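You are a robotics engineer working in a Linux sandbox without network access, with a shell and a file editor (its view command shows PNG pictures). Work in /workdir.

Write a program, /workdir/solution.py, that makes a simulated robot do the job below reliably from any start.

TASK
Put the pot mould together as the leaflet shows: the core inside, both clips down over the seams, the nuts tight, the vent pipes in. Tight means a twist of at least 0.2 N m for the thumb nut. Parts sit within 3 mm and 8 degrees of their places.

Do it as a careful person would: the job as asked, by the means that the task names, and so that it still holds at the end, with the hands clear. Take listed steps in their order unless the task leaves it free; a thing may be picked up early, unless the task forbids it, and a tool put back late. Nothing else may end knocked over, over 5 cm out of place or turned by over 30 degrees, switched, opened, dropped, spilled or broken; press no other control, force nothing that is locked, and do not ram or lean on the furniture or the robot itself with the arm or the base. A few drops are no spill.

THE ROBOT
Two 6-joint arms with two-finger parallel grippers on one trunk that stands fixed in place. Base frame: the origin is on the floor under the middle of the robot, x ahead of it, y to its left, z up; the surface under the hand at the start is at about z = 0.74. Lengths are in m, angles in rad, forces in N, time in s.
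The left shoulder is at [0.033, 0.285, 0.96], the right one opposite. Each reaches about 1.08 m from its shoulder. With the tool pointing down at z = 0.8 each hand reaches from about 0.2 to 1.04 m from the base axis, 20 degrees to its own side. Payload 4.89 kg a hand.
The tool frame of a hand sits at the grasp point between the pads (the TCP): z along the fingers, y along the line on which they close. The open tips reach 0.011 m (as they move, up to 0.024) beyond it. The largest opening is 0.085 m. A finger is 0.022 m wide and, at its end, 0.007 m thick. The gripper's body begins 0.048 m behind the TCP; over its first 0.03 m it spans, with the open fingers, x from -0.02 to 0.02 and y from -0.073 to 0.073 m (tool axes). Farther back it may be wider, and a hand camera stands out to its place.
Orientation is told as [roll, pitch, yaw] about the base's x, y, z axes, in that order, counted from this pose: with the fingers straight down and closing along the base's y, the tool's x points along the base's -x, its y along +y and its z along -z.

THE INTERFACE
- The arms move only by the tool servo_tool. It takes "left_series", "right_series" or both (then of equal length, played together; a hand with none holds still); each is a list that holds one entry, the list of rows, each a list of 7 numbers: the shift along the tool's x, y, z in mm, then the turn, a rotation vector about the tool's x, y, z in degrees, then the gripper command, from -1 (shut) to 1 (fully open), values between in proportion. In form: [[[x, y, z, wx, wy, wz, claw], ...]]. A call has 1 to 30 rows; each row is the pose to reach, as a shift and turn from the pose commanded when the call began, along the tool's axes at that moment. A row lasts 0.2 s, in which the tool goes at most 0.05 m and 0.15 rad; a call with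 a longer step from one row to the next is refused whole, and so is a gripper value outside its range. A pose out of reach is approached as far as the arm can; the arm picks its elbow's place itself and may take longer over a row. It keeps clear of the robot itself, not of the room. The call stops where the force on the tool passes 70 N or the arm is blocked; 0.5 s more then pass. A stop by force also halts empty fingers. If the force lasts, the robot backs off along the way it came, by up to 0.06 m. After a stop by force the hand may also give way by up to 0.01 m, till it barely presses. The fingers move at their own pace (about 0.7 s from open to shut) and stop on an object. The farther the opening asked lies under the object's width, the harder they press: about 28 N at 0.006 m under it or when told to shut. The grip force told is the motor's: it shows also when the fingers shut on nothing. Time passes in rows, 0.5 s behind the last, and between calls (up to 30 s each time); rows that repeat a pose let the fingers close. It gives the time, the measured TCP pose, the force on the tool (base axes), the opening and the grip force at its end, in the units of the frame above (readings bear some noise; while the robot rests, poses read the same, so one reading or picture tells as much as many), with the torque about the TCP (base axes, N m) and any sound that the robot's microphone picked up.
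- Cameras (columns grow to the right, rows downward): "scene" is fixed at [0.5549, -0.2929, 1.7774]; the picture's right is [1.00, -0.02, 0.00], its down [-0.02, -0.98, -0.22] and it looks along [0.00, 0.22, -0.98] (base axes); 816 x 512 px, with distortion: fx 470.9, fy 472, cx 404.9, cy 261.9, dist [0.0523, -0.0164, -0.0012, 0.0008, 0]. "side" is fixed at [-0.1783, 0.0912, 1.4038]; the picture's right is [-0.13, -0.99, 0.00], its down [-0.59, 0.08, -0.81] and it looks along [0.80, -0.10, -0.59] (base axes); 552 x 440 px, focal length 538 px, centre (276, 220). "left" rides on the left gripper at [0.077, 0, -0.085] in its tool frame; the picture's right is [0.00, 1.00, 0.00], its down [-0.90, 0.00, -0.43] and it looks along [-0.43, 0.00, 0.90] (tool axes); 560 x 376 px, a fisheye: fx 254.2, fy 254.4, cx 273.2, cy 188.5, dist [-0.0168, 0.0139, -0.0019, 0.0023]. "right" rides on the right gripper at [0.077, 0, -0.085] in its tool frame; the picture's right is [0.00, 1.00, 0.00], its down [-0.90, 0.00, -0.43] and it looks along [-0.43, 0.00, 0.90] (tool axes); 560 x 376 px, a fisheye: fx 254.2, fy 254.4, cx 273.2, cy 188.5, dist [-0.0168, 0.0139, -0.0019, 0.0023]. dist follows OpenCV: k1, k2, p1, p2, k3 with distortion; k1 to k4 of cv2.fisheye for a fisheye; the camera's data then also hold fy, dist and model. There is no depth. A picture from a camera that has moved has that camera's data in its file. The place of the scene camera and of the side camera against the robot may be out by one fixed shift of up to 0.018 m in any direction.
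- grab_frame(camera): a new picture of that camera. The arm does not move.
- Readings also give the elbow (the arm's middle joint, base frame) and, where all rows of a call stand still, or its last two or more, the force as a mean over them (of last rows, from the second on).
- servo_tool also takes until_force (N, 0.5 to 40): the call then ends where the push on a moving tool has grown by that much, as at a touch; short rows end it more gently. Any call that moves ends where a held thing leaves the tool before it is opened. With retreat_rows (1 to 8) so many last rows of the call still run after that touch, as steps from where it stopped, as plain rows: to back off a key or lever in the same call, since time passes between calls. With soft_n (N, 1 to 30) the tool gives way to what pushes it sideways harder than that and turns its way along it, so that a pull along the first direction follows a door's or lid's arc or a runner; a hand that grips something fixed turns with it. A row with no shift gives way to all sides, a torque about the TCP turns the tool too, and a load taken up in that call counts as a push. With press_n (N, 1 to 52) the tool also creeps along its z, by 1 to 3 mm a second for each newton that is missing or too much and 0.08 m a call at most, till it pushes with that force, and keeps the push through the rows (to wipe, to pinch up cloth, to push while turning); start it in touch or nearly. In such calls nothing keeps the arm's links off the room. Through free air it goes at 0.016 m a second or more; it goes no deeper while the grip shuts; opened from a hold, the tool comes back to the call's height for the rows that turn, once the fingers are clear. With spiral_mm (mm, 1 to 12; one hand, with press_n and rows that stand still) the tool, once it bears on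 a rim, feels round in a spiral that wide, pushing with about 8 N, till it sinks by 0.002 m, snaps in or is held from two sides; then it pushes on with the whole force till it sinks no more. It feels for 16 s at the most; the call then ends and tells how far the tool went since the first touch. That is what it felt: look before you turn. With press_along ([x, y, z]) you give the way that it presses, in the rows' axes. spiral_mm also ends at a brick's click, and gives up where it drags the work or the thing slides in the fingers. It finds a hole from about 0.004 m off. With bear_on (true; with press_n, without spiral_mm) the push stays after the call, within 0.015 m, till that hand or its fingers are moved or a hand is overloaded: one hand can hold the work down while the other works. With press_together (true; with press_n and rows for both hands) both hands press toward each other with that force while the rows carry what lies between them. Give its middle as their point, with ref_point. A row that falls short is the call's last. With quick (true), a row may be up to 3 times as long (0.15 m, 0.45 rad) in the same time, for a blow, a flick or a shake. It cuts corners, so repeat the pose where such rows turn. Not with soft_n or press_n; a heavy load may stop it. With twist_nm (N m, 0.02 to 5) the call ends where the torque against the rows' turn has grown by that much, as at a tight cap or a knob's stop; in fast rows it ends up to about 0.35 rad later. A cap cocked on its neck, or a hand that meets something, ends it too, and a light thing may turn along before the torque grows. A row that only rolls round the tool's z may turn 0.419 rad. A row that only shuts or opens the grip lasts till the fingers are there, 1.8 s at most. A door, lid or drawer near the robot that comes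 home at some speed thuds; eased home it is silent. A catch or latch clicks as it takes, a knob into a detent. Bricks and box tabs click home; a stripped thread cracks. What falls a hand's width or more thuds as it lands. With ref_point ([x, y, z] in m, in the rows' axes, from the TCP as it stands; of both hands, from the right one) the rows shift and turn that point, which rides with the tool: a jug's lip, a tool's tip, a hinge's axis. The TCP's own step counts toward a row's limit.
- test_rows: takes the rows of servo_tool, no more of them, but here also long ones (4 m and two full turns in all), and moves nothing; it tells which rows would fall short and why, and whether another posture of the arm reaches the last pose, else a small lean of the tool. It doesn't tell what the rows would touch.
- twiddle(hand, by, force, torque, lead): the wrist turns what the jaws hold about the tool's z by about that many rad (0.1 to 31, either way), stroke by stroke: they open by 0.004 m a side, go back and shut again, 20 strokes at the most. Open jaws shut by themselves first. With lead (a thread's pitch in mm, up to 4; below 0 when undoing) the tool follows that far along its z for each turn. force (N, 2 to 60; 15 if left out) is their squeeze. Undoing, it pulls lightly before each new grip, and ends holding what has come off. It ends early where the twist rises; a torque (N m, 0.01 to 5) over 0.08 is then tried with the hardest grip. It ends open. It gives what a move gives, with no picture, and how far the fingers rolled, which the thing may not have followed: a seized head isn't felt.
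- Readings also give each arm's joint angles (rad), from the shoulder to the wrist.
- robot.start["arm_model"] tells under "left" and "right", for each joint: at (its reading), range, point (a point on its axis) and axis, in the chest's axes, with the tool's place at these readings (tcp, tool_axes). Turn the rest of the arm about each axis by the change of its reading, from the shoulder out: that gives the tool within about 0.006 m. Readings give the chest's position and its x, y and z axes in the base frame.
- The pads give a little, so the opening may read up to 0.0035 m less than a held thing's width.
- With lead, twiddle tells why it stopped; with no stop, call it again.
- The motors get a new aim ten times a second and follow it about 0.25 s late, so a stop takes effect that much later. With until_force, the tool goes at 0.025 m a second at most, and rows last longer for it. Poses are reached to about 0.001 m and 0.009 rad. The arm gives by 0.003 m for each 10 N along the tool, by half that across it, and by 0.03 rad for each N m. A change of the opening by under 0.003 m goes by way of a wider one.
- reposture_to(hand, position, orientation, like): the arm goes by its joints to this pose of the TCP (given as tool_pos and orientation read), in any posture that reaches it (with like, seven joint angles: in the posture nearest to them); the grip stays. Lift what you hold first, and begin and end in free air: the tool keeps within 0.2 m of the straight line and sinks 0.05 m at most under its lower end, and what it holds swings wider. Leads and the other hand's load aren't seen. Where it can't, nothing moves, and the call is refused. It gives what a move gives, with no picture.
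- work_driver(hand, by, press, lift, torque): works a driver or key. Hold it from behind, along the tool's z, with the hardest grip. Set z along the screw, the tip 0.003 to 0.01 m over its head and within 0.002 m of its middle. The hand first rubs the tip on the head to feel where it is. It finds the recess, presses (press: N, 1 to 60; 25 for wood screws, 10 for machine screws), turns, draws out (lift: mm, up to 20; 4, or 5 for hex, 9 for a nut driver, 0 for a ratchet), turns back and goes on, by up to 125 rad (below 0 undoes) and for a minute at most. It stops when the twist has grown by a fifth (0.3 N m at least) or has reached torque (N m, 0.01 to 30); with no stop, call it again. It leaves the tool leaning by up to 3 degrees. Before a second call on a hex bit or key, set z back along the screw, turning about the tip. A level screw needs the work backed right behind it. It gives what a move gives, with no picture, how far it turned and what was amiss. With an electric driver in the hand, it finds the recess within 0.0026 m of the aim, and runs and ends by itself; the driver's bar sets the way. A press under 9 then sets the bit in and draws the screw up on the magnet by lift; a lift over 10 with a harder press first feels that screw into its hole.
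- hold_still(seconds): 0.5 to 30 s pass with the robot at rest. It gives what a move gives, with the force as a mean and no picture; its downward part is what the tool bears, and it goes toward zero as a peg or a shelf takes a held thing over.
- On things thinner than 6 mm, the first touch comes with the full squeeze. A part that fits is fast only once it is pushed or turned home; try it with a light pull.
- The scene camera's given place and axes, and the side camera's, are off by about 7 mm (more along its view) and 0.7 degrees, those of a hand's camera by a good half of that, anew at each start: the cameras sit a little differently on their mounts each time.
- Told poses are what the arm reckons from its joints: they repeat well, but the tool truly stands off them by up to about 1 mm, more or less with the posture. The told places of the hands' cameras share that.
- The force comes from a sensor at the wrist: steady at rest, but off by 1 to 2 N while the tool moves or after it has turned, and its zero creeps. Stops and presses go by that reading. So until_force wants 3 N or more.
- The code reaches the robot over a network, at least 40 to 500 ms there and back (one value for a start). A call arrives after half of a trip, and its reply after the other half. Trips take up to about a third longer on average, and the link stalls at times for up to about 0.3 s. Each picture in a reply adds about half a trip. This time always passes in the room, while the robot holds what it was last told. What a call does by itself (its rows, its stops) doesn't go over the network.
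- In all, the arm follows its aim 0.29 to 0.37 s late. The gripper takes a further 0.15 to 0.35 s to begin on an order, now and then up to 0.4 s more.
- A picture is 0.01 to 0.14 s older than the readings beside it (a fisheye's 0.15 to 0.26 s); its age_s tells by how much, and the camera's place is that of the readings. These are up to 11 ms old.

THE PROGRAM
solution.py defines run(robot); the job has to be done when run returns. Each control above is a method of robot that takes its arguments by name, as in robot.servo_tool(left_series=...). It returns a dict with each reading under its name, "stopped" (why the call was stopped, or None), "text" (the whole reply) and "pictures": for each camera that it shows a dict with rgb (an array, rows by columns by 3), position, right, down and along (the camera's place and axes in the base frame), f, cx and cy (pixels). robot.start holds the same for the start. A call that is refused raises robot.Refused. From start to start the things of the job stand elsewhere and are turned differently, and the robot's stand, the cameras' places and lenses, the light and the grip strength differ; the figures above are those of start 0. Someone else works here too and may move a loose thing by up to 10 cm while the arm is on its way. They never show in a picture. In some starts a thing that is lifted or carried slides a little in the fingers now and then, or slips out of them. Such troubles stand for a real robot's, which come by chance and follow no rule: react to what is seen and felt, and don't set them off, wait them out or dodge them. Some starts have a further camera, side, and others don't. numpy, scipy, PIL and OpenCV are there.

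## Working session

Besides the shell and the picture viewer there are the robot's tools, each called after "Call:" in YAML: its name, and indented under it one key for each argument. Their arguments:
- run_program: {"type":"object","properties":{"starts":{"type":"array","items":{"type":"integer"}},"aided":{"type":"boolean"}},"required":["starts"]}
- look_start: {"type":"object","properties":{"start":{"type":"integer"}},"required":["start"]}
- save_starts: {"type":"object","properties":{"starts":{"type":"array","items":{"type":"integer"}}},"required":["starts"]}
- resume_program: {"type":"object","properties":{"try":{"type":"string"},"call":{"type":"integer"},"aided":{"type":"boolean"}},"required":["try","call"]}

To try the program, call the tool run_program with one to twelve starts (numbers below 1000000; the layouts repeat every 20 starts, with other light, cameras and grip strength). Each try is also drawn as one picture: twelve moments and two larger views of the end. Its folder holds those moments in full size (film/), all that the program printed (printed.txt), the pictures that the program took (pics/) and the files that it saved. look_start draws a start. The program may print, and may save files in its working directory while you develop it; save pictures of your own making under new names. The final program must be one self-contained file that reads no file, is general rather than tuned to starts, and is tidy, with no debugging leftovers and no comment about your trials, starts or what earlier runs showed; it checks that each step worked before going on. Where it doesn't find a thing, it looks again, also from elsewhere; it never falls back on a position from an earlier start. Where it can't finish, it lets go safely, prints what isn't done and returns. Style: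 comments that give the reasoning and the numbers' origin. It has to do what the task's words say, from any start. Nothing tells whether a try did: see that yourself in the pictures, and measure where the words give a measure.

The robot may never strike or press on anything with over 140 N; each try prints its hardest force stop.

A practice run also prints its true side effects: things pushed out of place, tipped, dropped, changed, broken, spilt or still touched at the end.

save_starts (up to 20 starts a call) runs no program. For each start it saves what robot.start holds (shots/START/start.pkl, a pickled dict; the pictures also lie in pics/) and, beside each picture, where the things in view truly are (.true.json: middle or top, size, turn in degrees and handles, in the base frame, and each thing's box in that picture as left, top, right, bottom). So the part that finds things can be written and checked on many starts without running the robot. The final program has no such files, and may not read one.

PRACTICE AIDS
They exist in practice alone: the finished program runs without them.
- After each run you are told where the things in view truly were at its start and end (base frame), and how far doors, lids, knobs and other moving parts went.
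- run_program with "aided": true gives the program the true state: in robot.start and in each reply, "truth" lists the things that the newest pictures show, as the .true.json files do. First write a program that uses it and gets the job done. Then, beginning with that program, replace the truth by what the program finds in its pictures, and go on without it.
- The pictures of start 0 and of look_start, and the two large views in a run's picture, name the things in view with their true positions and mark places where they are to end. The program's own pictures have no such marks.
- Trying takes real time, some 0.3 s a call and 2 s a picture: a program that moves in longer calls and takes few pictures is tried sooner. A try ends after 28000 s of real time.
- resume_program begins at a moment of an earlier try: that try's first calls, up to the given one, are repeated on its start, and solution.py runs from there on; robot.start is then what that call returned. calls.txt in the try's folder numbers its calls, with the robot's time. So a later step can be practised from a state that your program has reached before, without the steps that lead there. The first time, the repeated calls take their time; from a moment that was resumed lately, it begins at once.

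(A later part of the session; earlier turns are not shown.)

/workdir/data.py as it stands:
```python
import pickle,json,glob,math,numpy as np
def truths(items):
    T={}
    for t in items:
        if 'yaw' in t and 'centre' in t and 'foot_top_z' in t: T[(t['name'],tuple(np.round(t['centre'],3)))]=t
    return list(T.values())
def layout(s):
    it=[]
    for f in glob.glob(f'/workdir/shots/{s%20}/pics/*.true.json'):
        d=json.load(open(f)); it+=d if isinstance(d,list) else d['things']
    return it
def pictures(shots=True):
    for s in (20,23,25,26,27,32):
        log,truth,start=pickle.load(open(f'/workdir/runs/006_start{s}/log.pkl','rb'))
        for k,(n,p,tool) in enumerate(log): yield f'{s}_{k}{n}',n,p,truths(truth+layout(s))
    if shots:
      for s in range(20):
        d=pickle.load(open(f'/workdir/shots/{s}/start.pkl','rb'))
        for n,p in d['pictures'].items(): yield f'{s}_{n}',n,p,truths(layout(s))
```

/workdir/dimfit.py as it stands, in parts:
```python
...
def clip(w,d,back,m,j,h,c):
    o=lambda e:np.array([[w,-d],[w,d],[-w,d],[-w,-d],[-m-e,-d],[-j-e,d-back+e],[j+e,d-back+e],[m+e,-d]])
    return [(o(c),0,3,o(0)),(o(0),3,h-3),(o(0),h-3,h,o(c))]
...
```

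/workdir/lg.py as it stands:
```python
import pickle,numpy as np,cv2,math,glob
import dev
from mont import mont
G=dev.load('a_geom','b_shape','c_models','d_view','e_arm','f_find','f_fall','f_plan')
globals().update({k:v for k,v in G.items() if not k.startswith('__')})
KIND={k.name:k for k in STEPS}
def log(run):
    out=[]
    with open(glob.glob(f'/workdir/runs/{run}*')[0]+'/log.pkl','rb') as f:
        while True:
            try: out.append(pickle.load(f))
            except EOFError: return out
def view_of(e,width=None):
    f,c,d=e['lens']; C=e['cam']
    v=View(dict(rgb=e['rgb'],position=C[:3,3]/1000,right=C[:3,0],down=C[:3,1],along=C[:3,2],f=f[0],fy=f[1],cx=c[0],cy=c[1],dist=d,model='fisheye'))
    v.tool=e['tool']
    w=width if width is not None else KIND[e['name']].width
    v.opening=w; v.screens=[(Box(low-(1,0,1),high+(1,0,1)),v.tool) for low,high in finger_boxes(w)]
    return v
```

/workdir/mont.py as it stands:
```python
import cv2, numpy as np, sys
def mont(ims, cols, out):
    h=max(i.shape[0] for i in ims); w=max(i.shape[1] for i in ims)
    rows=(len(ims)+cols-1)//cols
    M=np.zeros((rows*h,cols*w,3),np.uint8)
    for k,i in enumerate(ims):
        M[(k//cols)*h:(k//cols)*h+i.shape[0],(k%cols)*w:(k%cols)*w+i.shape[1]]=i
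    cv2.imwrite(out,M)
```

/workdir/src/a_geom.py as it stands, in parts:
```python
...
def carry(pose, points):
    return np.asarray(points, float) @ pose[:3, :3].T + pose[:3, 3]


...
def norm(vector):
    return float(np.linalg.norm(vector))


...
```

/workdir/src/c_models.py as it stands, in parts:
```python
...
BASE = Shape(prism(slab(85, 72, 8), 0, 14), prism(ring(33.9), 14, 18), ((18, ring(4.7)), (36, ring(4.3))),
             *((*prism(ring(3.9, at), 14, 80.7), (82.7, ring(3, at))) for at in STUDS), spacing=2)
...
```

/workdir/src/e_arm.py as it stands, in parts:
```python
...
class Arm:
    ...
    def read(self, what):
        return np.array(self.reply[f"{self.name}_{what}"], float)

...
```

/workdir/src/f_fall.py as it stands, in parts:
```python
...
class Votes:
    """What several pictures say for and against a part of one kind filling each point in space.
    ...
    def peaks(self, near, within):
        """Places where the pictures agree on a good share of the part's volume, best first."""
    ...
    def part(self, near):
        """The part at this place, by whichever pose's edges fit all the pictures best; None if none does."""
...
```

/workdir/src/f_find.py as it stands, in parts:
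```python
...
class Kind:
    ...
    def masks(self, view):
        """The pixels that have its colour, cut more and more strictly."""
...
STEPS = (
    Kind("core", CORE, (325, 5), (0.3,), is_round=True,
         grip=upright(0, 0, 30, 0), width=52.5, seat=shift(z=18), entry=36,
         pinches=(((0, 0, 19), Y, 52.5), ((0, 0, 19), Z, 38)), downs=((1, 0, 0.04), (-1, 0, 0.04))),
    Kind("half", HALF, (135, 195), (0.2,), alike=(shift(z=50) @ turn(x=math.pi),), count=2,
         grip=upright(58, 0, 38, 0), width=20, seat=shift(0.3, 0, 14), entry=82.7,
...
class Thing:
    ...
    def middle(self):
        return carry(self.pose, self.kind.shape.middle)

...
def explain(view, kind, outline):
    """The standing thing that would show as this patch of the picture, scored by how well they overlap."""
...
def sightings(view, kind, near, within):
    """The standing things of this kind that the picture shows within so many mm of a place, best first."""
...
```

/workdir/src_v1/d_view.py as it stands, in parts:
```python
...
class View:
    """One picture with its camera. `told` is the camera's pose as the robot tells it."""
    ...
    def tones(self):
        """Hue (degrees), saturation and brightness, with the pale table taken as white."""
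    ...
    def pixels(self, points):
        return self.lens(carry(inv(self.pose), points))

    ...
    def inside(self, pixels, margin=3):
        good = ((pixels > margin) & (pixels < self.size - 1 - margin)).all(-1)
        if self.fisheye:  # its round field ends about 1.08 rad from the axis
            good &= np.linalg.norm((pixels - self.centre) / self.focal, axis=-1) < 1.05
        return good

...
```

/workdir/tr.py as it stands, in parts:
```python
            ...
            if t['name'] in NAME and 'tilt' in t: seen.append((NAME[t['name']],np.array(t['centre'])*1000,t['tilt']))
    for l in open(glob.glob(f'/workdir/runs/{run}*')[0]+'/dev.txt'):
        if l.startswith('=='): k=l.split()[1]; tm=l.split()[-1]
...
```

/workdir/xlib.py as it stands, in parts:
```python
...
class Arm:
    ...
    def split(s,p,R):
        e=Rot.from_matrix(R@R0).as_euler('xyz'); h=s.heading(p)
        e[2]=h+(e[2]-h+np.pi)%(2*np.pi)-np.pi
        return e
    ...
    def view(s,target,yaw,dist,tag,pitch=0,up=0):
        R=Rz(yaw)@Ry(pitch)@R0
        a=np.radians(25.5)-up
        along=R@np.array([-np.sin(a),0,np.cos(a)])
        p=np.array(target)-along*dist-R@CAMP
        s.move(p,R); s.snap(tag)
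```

View /workdir/v/a.png

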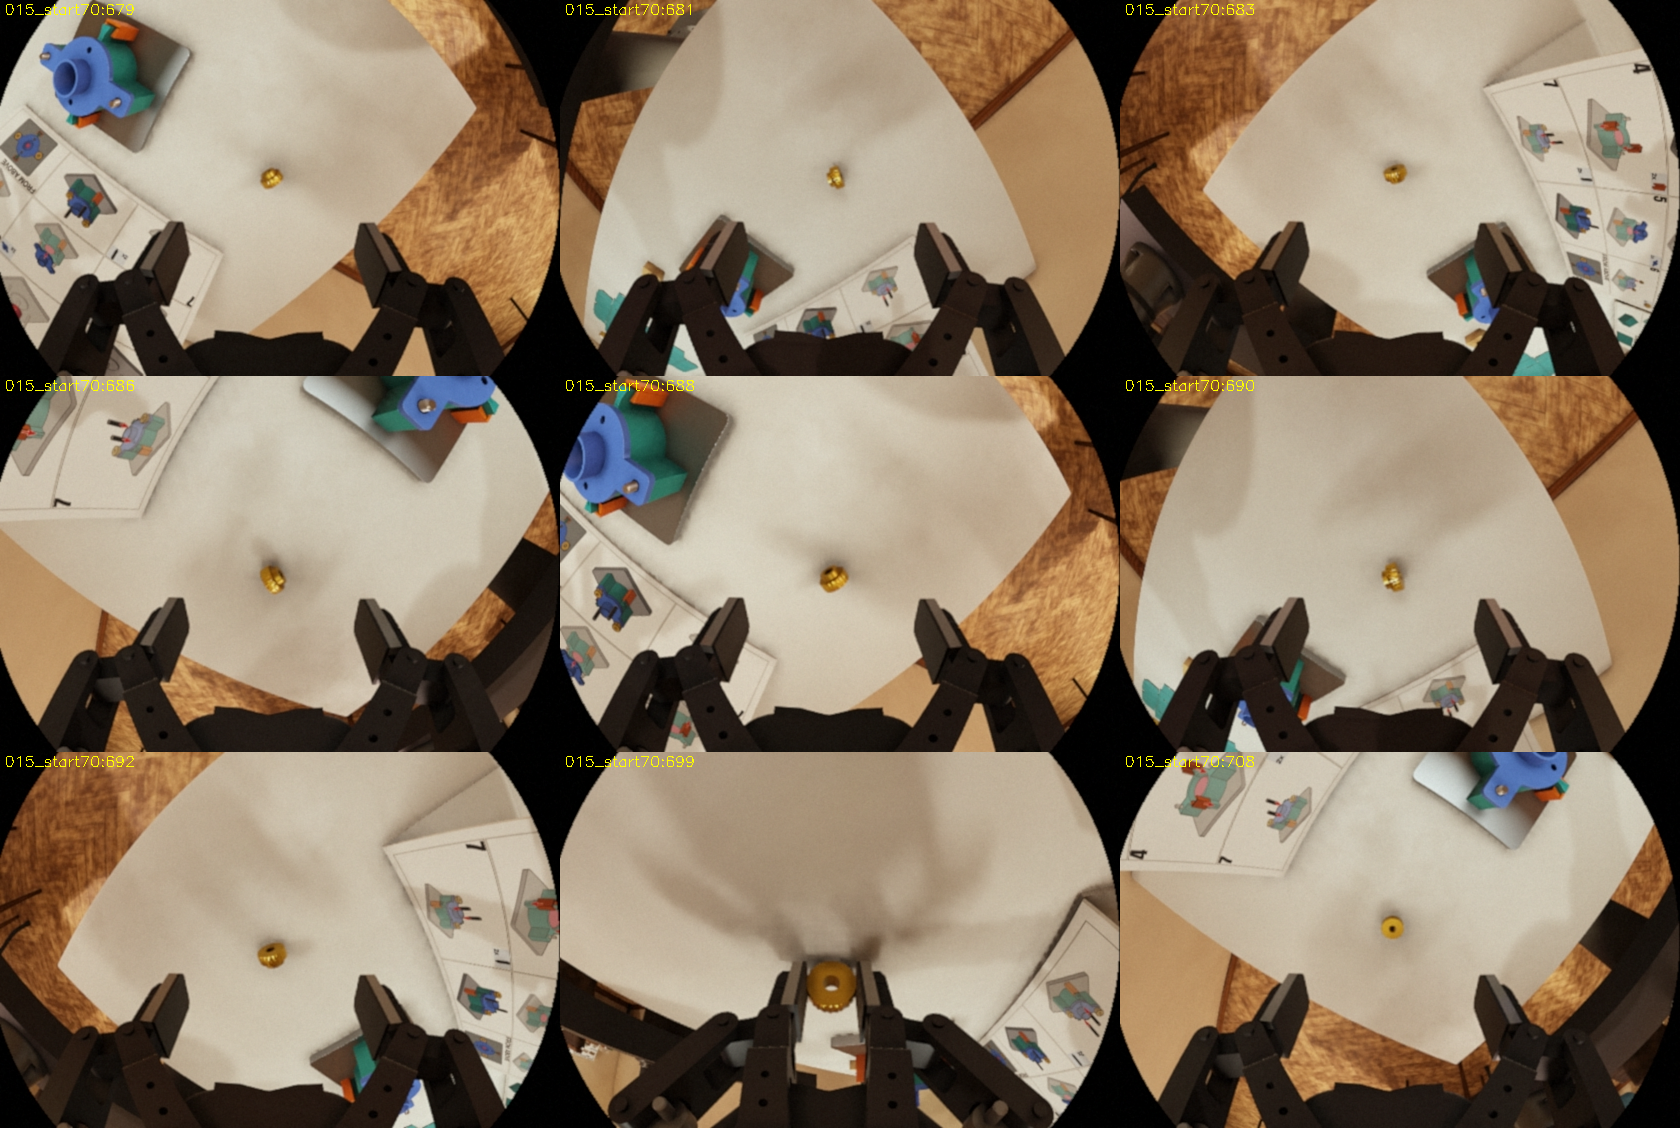

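```bash
cd /workdir && ls runs/015_start70/pics | grep png | awk -F_ '$1>=708' | head -50 | tr '\n' ' '; awk '$2>1660 && $2<1720' runs/015_start70/calls.txt | tr '\n' ' '
```

```text
1001_left.png 1003_left.png 1005_left.png 1007_left.png 1009_left.png 1011_left.png 1013_left.png 1015_left.png 1018_left.png 1020_left.png 1022_left.png 1024_left.png 1027_left.png 1030_left.png 1032_left.png 1034_left.png 1036_left.png 1038_left.png 1040_left.png 1042_left.png 1044_left.png 1046_left.png 1049_left.png 1051_left.png 1053_left.png 1055_left.png 1058_left.png 1060_left.png 1062_left.png 1064_left.png 1067_left.png 1069_left.png 1071_left.png 1073_left.png 1077_right.png 1079_right.png 1081_right.png 1083_right.png 1085_right.png 1087_right.png 1093_right.png 1098_right.png 1103_right.png 1105_right.png 1107_right.png 1109_right.png 1113_right.png 1117_right.png 1120_right.png 1127_right.png 675 1660.4 s servo_tool 676 1662.8 s servo_tool 677 1664.2 s servo_tool 678 1665.8 s servo_tool 679 1666.2 s grab_frame 680 1672.4 s servo_tool 681 1675.5 s servo_tool 682 1675.7 s grab_frame 683 1677.9 s servo_tool 684 1678.1 s grab_frame 685 1683.6 s servo_tool 686 1687.5 s servo_tool 687 1687.7 s grab_frame 688 1689.9 s servo_tool 689 1690.1 s grab_frame 690 1696.2 s servo_tool 691 1699.3 s servo_tool 692 1699.5 s grab_frame 693 1701.3 s servo_tool 694 1701.5 s grab_frame 695 1706.5 s servo_tool 696 1706.7 s grab_frame 697 1711.9 s servo_tool 698 1712.1 s grab_frame 699 1713.9 s servo_tool 700 1714.1 s grab_frame 
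```

```bash
cd /workdir && cat > pv.py <<'EOF'
import sys,glob,cv2
from mont import mont
# pv.py out cols run:t<sec>[+n][/stride] ...  pictures from that time on (k-th picture = k-th grab_frame)
ims=[]
for a in sys.argv[3:]:
    run,c=a.split(':'); n=1; st=1
    if '/' in c: c,st=c.split('/'); st=int(st)
    if '+' in c: c,n=c.split('+'); n=int(n)
    d=glob.glob(f'runs/{run}*')[0]
    ts=[float(l.split()[1]) for l in open(d+'/calls.txt') if 'grab_frame' in l]
    fs=[f for k,f in sorted((int(f.split('/')[-1].split('_')[0]),f) for f in glob.glob(d+'/pics/*.png')) if k>0]
    assert len(ts)==len(fs),(len(ts),len(fs))
    for t,f in [x for x in zip(ts,fs) if x[0]>=float(c[1:])][::st][:n]:
        im=cv2.imread(f); im=cv2.resize(im,(560,376),interpolation=cv2.INTER_AREA) if im.shape[1]>560 else im
        cv2.putText(im,f'{run}:{t}',(4,14),0,.5,(0,255,255),1); ims.append(im)
mont(ims,int(sys.argv[2]),f'v/{sys.argv[1]}.png')
EOF
python3 pv.py a 3 015_start70:t1667+9
```

```text
(no output)
```

View /workdir/v/a.png

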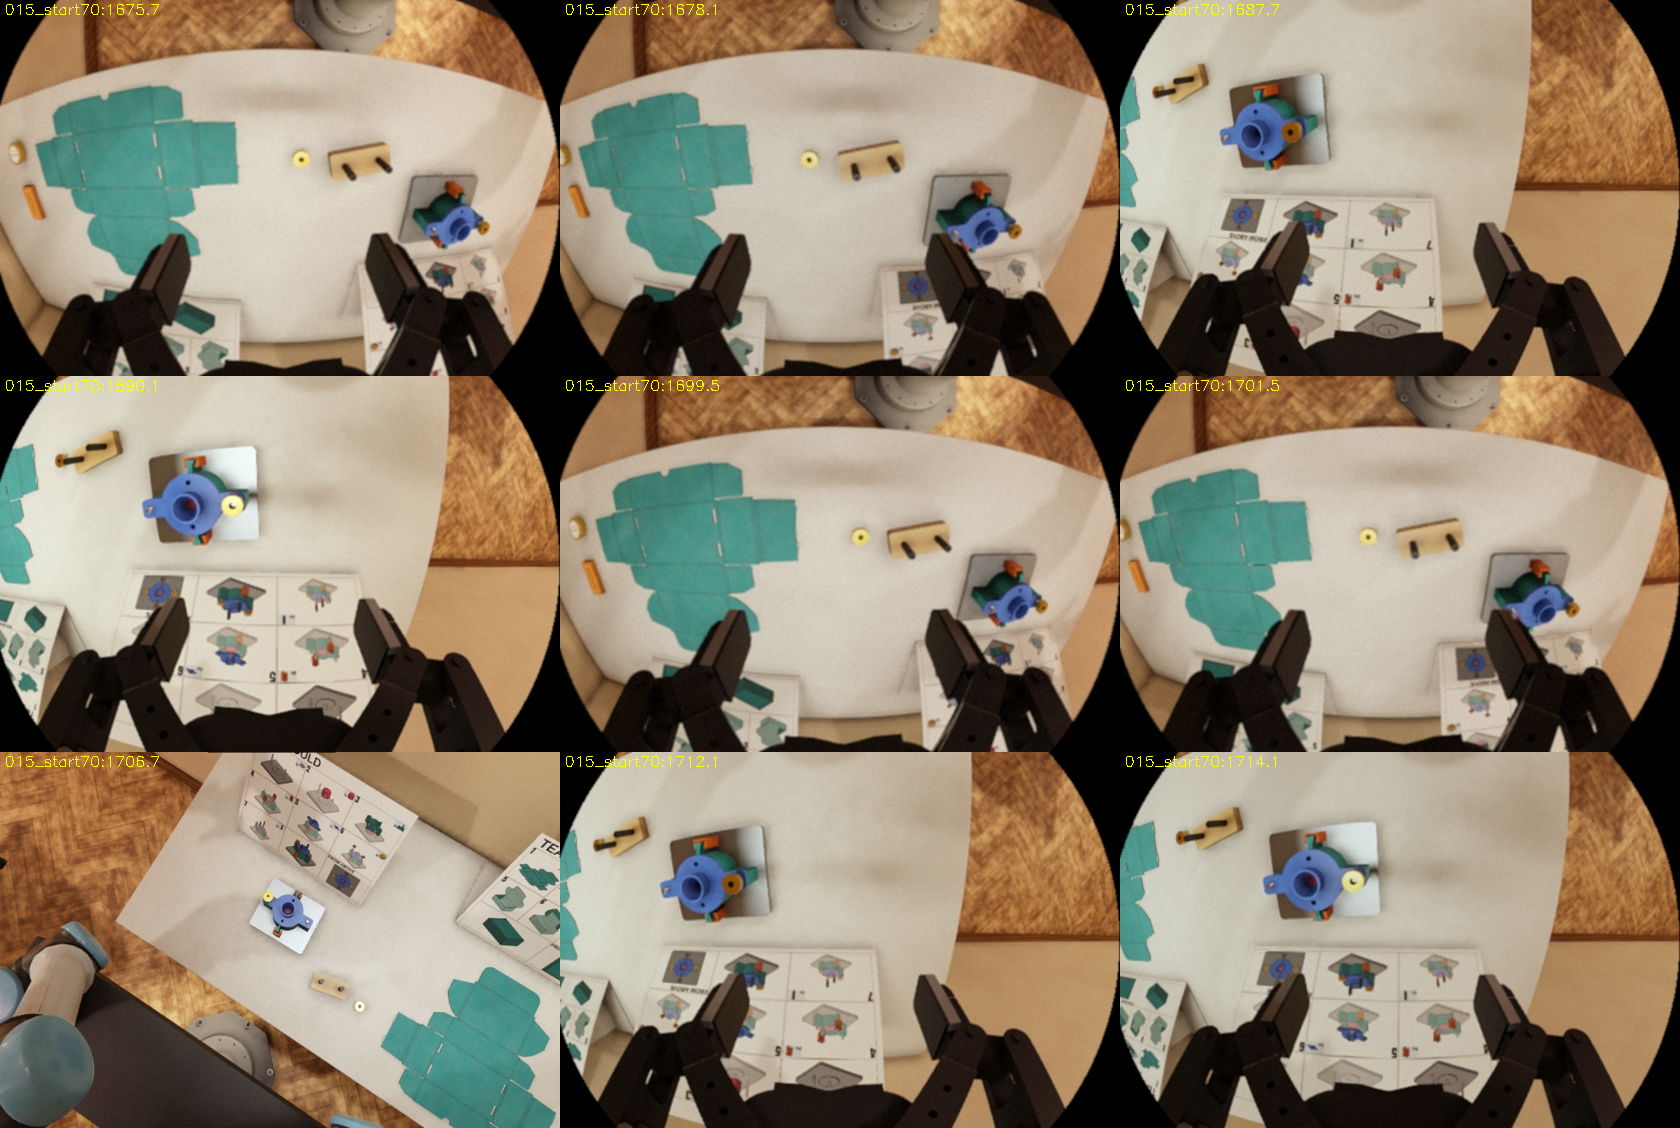

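```bash
cd /workdir && cat > rp.py <<'EOF'
"""pictures of a run as Views"""
from lg import *
import json
def pics(run):
    d=glob.glob(f'/workdir/runs/{run}*')[0]
    ts=[float(l.split()[1]) for l in open(d+'/calls.txt') if 'grab_frame' in l]
    fs=[f for k,f in sorted((int(f.split('/')[-1].split('_')[0]),f) for f in glob.glob(d+'/pics/*.png')) if k>0]
    return list(zip(ts,fs))
def load(f):
    j=json.load(open(f[:-4]+'.json')); j['rgb']=cv2.imread(f)[...,::-1].copy(); return j
def at(run,t): return next(f for tt,f in pics(run) if tt>=t-0.01)
EOF
python3 - <<'EOF'
from rp import *
f=at('015_start70',1675.7); j=load(f); print({k:v for k,v in j.items() if k!='rgb'})
import os; print(os.listdir(os.path.dirname(f))[:6])
EOF
```

```text
{'position': [0.3375, -0.3109, 1.124], 'right': [0.0049, 1.0, -0.002], 'down': [0.9043, -0.0035, 0.4269], 'along': [0.4269, -0.0038, -0.9043], 'f': 254.2, 'cx': 273.2, 'cy': 188.5, 'fy': 254.4, 'dist': [-0.0168, 0.0139, -0.0019, 0.0023], 'model': 'fisheye', 'age_s': 0.225}
['813_left.json', '1113_right.json', '178_left.png', '609_left.json', '265_left.png', '371_left.png']
```

```bash
cd /workdir && python3 - <<'EOF'
from rp import *
import glob
k=KIND['nut']
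P=pics('015_start70')
i=[n for n,(t,f) in enumerate(P) if abs(t-1675.7)<.05][0]
ims=[]
for t,f in P[i:i+2]+P[i+4:i+6]:
    v=View(load(f)); print(t,f,v.told[:3,3])
    px=v.pixels(np.array([463,-271,750.])); 
    hue,viv,br=v.tones(); c=np.int32(px)
    print(' tones',hue[c[1],c[0]-6],viv[c[1],c[0]-6],br[c[1],c[0]-6])
    for th in sightings(v,k,np.array([463,-271,750.]),280): print('  ',th.middle().round(1),round(th.score,2))
    for m in k.masks(v):
        for o in cv2.findContours(np.uint8(m),cv2.RETR_LIST,cv2.CHAIN_APPROX_NONE)[0]:
            if np.linalg.norm(o[:,0].mean(0)-px)<20: e=explain(v,k,o); print('    contour',cv2.contourArea(o,True),cv2.minEnclosingCircle(o),e and round(e.score,2))
    sl=np.s_[c[1]-40:c[1]+40,c[0]-40:c[0]+40]
    ims+=[cv2.resize(x,(240,240),interpolation=0) for x in [v.rgb[sl][...,::-1]]+[np.dstack([np.uint8(m[sl])*255]*3) for m in k.masks(v)]]
mont(ims,6,'v/a.png')
EOF
```

```text
1675.7 /workdir/runs/015_start70/pics/742_right.png [ 337.5 -310.9 1124. ]
 tones 58.299896 0.24182688 1.0879205
   [ 464.  -266.9  747.5] 0.5
    contour 0.0 ((298.5, 154.5), 1.581238865852356) None
    contour -101.0 ((300.8243103027344, 158.2567596435547), 7.787106990814209) 0.5
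    contour -5.0 ((301.5, 159.5), 1.581238865852356) None
    contour 0.0 ((298.5, 154.5), 1.581238865852356) None
1678.1 /workdir/runs/015_start70/pics/744_right.png [ 337.3 -231.7 1124.4]
 tones 64.297806 0.25149095 1.1798555
   [650.  -64.9 747.5] 0.75
    contour -63.5 ((249.0, 160.0), 6.708303928375244) 0.39
    contour -3.0 ((248.75, 160.0), 1.250100016593933) None
    contour -16.0 ((249.5, 158.0), 5.852449893951416) None
1699.5 /workdir/runs/015_start70/pics/752_right.png [ 333.3 -310.8 1124. ]
 tones 61.435978 0.2758568 1.129658
   [ 464.9 -267.8  747.5] 0.57
   [ 430.4 -352.7  747.5] 0.49
    contour -117.5 ((300.9117736816406, 160.94117736816406), 7.211977958679199) 0.57
    contour -4.0 ((297.5, 154.5), 3.8079864978790283) None
    contour -8.0 ((300.8333435058594, 161.5), 1.900386095046997) None
    contour 0.0 ((298.5, 156.0), 0.5001000165939331) None
1701.5 /workdir/runs/015_start70/pics/754_right.png [ 332.9 -230.7 1124.5]
 tones 63.890625 0.3052346 1.1737131
   [649.8 -61.4 747.5] 0.61
    contour -71.0 ((246.87037658691406, 161.6851806640625), 6.107559680938721) 0.36
    contour -5.0 ((249.0, 158.0), 4.472236156463623) None
    contour -4.5 ((247.5, 161.5), 1.581238865852356) None
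    contour -5.0 ((249.0, 158.0), 4.472236156463623) None
```

View /workdir/v/a.png

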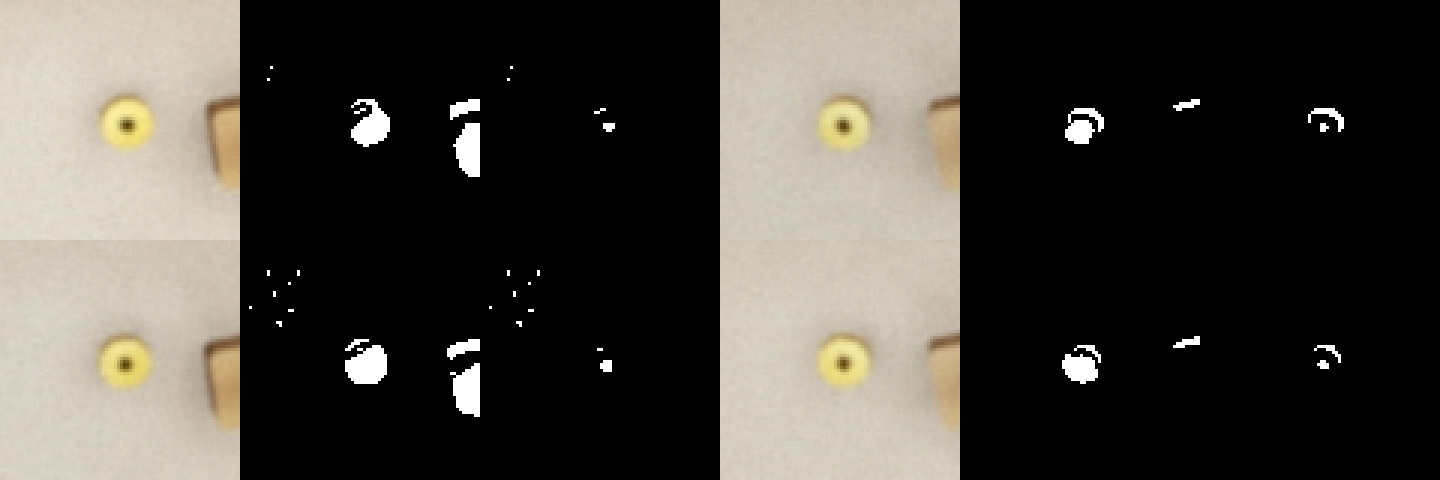

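```bash
cd /workdir && python3 pv.py a 3 015_start70:t500+3 015_start70:t590+3 015_start76:t482+3 && awk '/== clip t 499/{f=1} /== clip t 589/{f=0} f' runs/015_start70/dev.txt | cut -c1-150; python3 - <<'EOF'
import data
for n in (10,):
    for t in data.truths(data.layout(n)):
        if t['name']=='leaflet': print(t)
EOF
```

```text
== clip t 499
   high base 0.77 1536
   high base 0.84 1583
   high base 0.82 1589
   high base 0.78 1550
   high base 0.82 1579
   high base 0.82 1588
   high base 0.76 1630
   peak [398.4  -0.7 766. ] 1.32
   peak [714.4  79.3 774. ] 0.55
   peak [378.4  27.3 762. ] 0.56
   peak [ 322.4 -228.7  834. ] 0.21
   lies [(4.22, 0.71, 180), (2.38, 0.42, 3), (1.99, 0.35, 138)] [382.7  13.1 759.9]
   plan [13.8, 14.3]
   move left seat [ 0.  0. 32.] 21.5 leans 0 0
Trying again: the fingers met something on their way to the clip.
{'name': 'leaflet', 'centre': [0.79, 0.066, 0.873], 'size': [0.42, 0.193, 0.265], 'yaw': -91.0, 'tilt': 0, 'foot_top_z': [0.74, 1.005], 'box': [-15, 117, 314, 376]}
```

View /workdir/v/a.png

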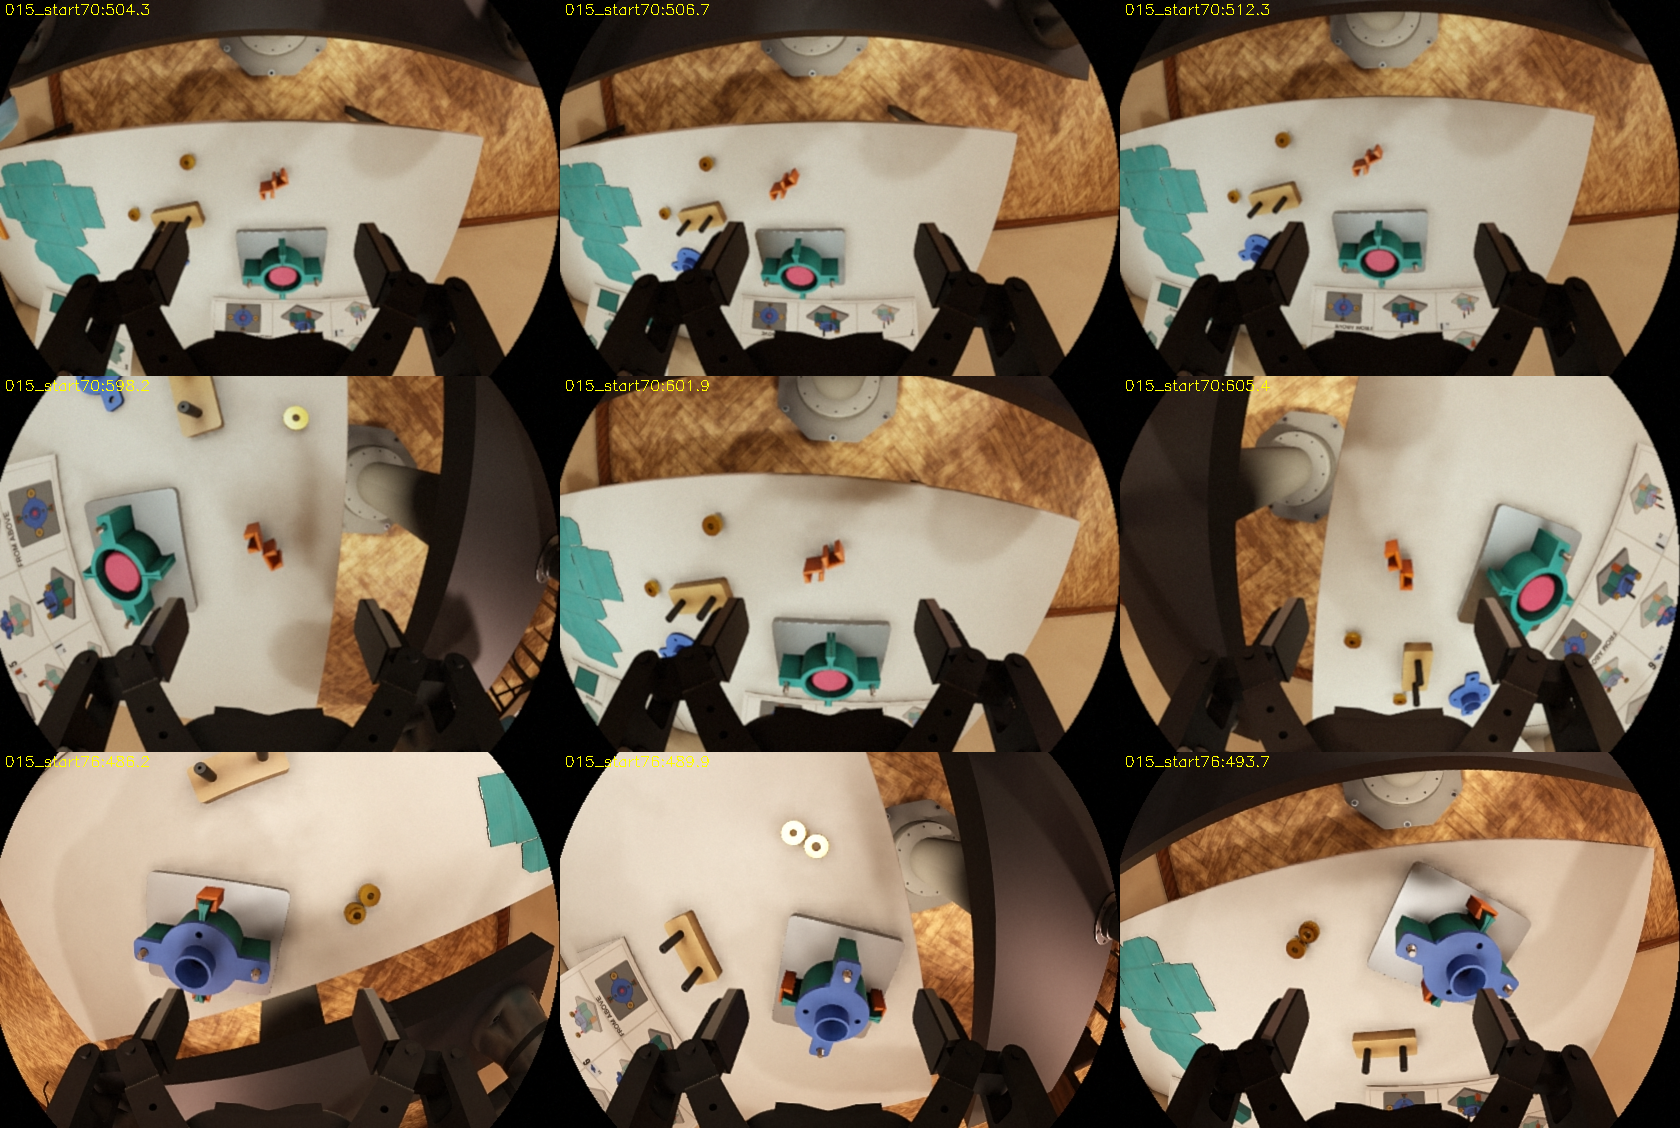

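```bash
cd /workdir && cat dev.py; nproc; cat > t_hi.py <<'EOF'
# astray looks: score of each peak in those same four views, true or false by the truth
import sys,io,contextlib,re
from lg import *
from multiprocessing import Pool
NAME={'mould core':'core','mould half':'half','seam clip':'clip','pouring plate':'plate','thumb nut':'nut','vent pipe':'pipe'}
def work(run):
    L=log(run); out=[]; done=[]; i=0; order=[k for k in STEPS for _ in range(k.count)]
    while i<len(L):
        e=L[i]
        if e['stage']=='after':
            done.append((KIND[e['name']],e['pose'],)); 
        if e['stage']!='round': i+=1; continue
        g=L[i:i+4]; i+=4
        if len(g)<4 or any(x['stage']!='round' for x in g): continue
        if g[0]['tool'][2,3]<935: continue
        nxt=next((x['name'] for x in L[i:] if x['stage']=='shut'),None)
        if nxt is None: continue
        kind=KIND[nxt]; T={}
        for x in g:
            for t in x['truth'] or []:
                if t['name'] in NAME: T[(NAME[t['name']],tuple(np.round(t['centre'],2)))]=np.array(t['centre'])*1000
        true=[c for (n,_),c in T.items() if n==nxt]
        bodies=[(BASE,g[0]['pose'])]+[(k.shape,p) for k,p in done]
        views=[view_of(x,85) for x in g]
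        for v in views: v.screens+=bodies
        near=np.r_[np.mean([carry(x['tool'],(-40,0,0))[:2] for x in g],0),820]
        buf=io.StringIO()
        with contextlib.redirect_stdout(buf):
            V=Votes(kind,views,bodies); pk=V.peaks(near,260)
            for p in pk:
                if p[0]>230: V.part(p)
        ls=buf.getvalue().splitlines(); sh=[l.split()[-1] for l in ls if 'peak' in l]; lies=[l for l in ls if 'lies' in l]
        for p,s in zip(pk,sh):
            if p[0]<=230: continue
            l=lies.pop(0); m=re.findall(r'\(([^()]*(?:\([^()]*\))?[^()]*(?:\([^()]*\))?[^()]*)\)',l)
            sc=[float(x) for x in re.findall(r'-?\d+\.\d+',l.split('] [')[0])][1]
            q=np.array(l.split('[')[-1].strip()[:-1].split(),float)
            d=min([np.linalg.norm(c-q) for c in true] or [999])
            out.append((run,nxt,np.round(p).astype(int).tolist(),float(s),sc,round(d),round(q[2])))
    return out
if __name__=='__main__':
    runs=sorted(r.split('/')[-1] for pat in sys.argv[1:] for r in glob.glob(f'runs/{pat}*'))
    R=[x for o in Pool(4).map(work,runs) for x in o]; pickle.dump(R,open('hi.pkl','wb'))
    for k in STEPS:
        print(k.name,'true',sorted(r[4] for r in R if r[1]==k.name and r[5]<15))
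        print(k.name,'false',sorted((r[4],r[5]) for r in R if r[1]==k.name and r[5]>=15)[::-1][:12])
EOF
timeout 560 python3 t_hi.py 015 013_start60 013_start66
```

```text
import pickle,glob,json
from mont import mont
def load(*names):
    g={}
    for n in names: exec(compile(open(f'/workdir/src/{n}.py').read(),n,'exec'),g)
    return g
def overlay(g,view,things,k=5,box=None,pad=12):
    import numpy as np,cv2
    tr=[g['Trace'](view,s,p,things[:i]+things[i+1:],1.5) for i,(s,p) in enumerate(things)]
    px=[view.pixels(g['carry'](p,t.points)) for t,(s,p) in zip(tr,things)]
    al=np.vstack(px+[view.pixels(g['carry'](p,s.corners)) for s,p in things])
    lo=np.clip(al.min(0)-pad,0,view.size-10).astype(int); hi=np.clip(al.max(0)+pad,10,view.size).astype(int)
    if box: k=box/max(hi-lo)
    im=cv2.warpAffine(view.rgb[:,:,::-1],np.array([[k,0,-lo[0]*k],[0,k,-lo[1]*k]],float),tuple(int(v) for v in np.maximum((hi-lo)*k,10)),flags=cv2.INTER_CUBIC)
    for t,q,(s,p) in zip(tr,px,things):
        m=t.misses(view.pose,p)
        for a,mm,w in zip(q,m,t.weight):
            c=(0,255,0) if abs(mm)<0.5 and w>0 else ((0,255,255) if w>0 else (255,0,255))
            cv2.circle(im,tuple(((a-lo)*k*16).astype(int)),18,c,-1,cv2.LINE_AA,4)
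    return im
def rectify(g,view,pose,z,xr,yr,k=8,grid=10):
    import numpy as np,cv2
    xs=np.arange(xr[0],xr[1],1/k); ys=np.arange(yr[1],yr[0],-1/k)
    X,Y=np.meshgrid(xs,ys)
    px=view.pixels(g['carry'](pose,np.stack([X,Y,0*X+z],-1)))
    im=cv2.remap(view.rgb[:,:,::-1].copy(),px.astype(np.float32),None,cv2.INTER_CUBIC)
    return im
2
```

```bash
cd /workdir; pkill -f t_hi.py; ls -la hi.pkl 2>/dev/null; python3 - <<'EOF'
s=open('t_hi.py').read()
s=s.replace("    R=[x for o in Pool(4).map(work,runs) for x in o]; pickle.dump(R,open('hi.pkl','wb'))","    R=[]\n    for r in runs:\n        o=work(r); R+=o; print(r,len(o),flush=True); pickle.dump(R,open('hi.pkl','wb'))")
open('t_hi.py','w').write(s)
EOF
(OMP_NUM_THREADS=1 OPENBLAS_NUM_THREADS=1 nohup python3 t_hi.py 015_start7[0-3] 013_start60 > hi1.txt 2>&1 &) ; sleep 240; cat hi1.txt
```

```text
013_start60 4
```

```bash
cd /workdir && cat > t_nut.py <<'EOF'
# crops of standing nuts in high views; old and new masks' overlap scores
import sys,re,data
from rp import *
rows=[]
for d in sorted(glob.glob('runs/013_*')+glob.glob('runs/015_*')+glob.glob('runs/011_*')):
    run=d.split('/')[-1]; n=int(run.split('start')[1])
    nuts={tuple(t['centre']) for t in data.truths(data.layout(n)) if t['name']=='thumb nut'}
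    t_end=float(re.search(r'== nut t (\d+)',open(d+'/dev.txt').read()).group(1))+14
    try: P=pics(run)
    except AssertionError: continue
    for t,f in P:
        if t>t_end or 'scene' not in f and json.load(open(f[:-4]+'.json'))['position'][2]<1.11: continue
        v=None
        for c in nuts:
            c=np.array(c)*1000; v=v or View(load(f)); px=v.pixels(c)
            if not v.inside(px,45) or v.fisheye and (px[1]>215 or abs(px[0]-273)>150): continue
            rows.append((run,t,f,c))
pickle.dump(rows,open('nutrows.pkl','wb')); print(len(rows))
EOF
OMP_NUM_THREADS=1 python3 t_nut.py; cat > t_nut2.py <<'EOF'
from rp import *
rows=pickle.load(open('nutrows.pkl','rb')); k=KIND['nut']
def around(view):
    b=view.tones()[2]; small=cv2.resize(np.uint8(np.clip(b*160,0,255)),None,fx=.25,fy=.25)
    return cv2.resize(cv2.medianBlur(small,31),tuple(view.size))/160
def old(view):
    h,s,b=view.tones(); t=(h>26)&(h<90)&(b>.08); g=b>around(view)+.12
    return [t&(s>l)|g for l in (.3,.5)]
def new(view):
    h,s,b=view.tones(); t=(h>26)&(h<90)&(b>.08); e=b-around(view); g=(e>.12)|(e>-.08)&(h>48)&(h<90)&(s>.14)
    return [t&(s>l)|g for l in (.3,.5)]
out=[]
for run,t,f,c in rows:
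    v=View(load(f)); r=[]
    for m in (old,new):
        k.masks=m; r.append(max([th.score for th in sightings(v,k,c,30)] or [0]))
    out.append(r)
out=np.array(out); pickle.dump(out,open('nutout.pkl','wb'))
for j in (0,1): print(np.histogram(out[:,j],[0,.45,.55,.6,.65,.7,.8,1])[0])
bad=[i for i in np.argsort(out[:,1]) if out[i].max()>0 or i%5==0][:40]; ims=[]
for i in bad:
    run,t,f,c=rows[i]; v=View(load(f)); p=np.int32(v.pixels(c)); im=cv2.resize(v.rgb[p[1]-24:p[1]+24,p[0]-24:p[0]+24,::-1],(120,120))
    cv2.putText(im,f'{out[i,0]:.2f} {out[i,1]:.2f}',(2,12),0,.42,(255,0,0),1); cv2.putText(im,run[-2:],(2,115),0,.42,(255,0,0),1); ims.append(im)
mont(ims,10,'v/a.png')
EOF
OMP_NUM_THREADS=1 timeout 450 python3 t_nut2.py; cat hi1.txt
```

```text
013_start60 4Traceback (most recent call last):
  File "/workdir/t_nut.py", line 8, in <module>
    t_end=float(re.search(r'== nut t (\d+)',open(d+'/dev.txt').read()).group(1))+14
                ^^^^^^^^^^^^^^^^^^^^^^^^^^^^^^^^^^^^^^^^^^^^^^^^^^^^^^^^^^^^
AttributeError: 'NoneType' object has no attribute 'group'
Traceback (most recent call last):
  File "/workdir/t_nut2.py", line 2, in <module>
    rows=pickle.load(open('nutrows.pkl','rb')); k=KIND['nut']
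                     ~~~~^^^^^^^^^^^^^^^^^^^^
FileNotFoundError: [Errno 2] No such file or directory: 'nutrows.pkl'
```

View /workdir/v/a.png

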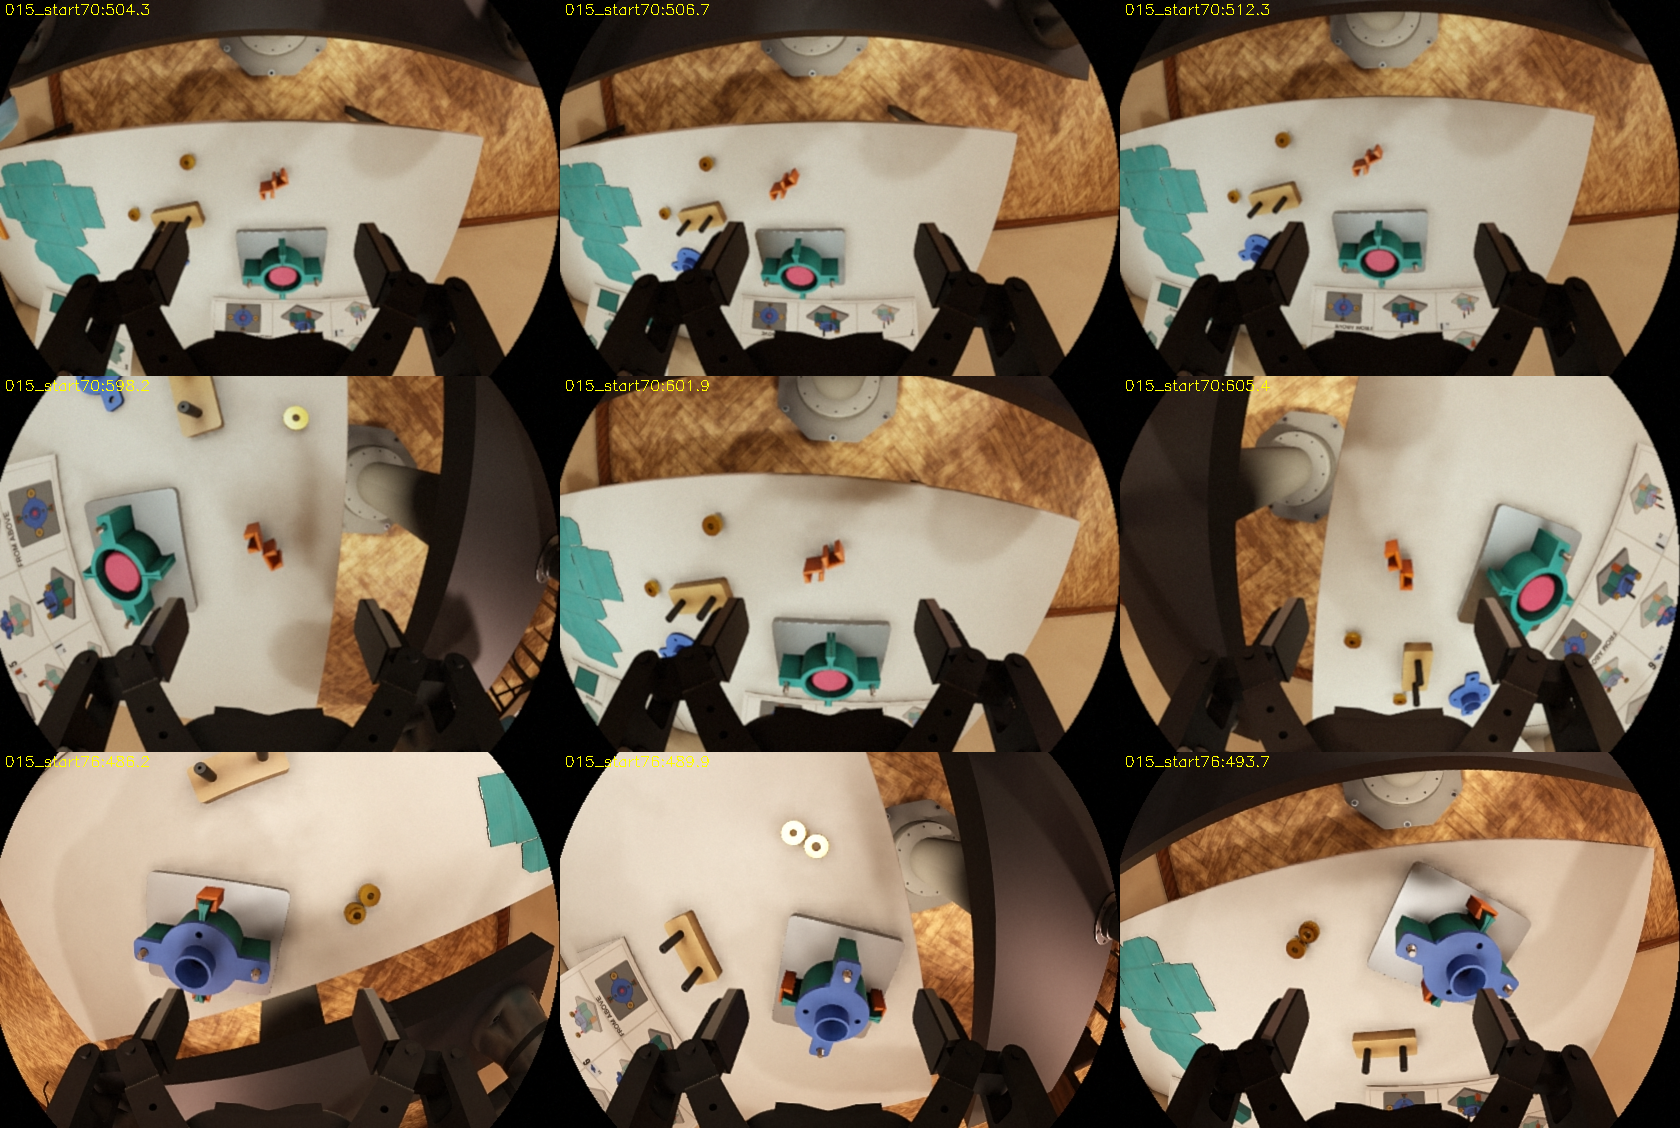

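```bash
cd /workdir && sed -i "s/+glob.glob('runs\/011_\*')/+glob.glob('runs\/011_start5[34]')/" t_nut.py && OMP_NUM_THREADS=1 python3 t_nut.py && OMP_NUM_THREADS=1 timeout 500 python3 t_nut2.py; cat hi1.txt
```

```text
332
[ 22   0   1   3   6  22 278]
[ 14   0   0   1   2  14 301]
013_start60 4
```

View /workdir/v/a.png

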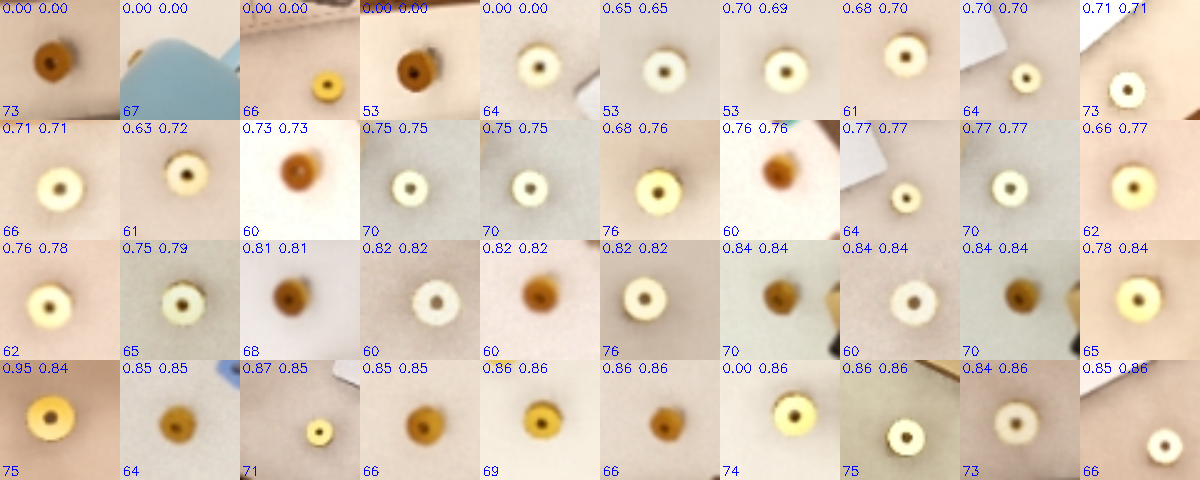

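```bash
cd /workdir; cat hi1.txt; ps aux --sort=-%cpu | head -4 | cut -c1-160; python3 -c "
import pickle
for r in pickle.load(open('hi.pkl','rb')): print(r)"
```

```text
013_start60 4
USER       PID %CPU %MEM    VSZ   RSS TTY      STAT START   TIME COMMAND
root      5618  0.3  0.0      0     0 ?        I    13:46   0:01 [kdamond.0]
('013_start60', 'plate', [818, -101, 773], 0.99, 0.79, 3, 754)
('013_start60', 'plate', [883, -157, 754], 0.81, 0.79, 3, 754)
('013_start60', 'plate', [874, 39, 782], 0.3, 0.28, 169, 783)
('013_start60', 'plate', [902, -73, 763], 0.2, 0.79, 3, 754)
```

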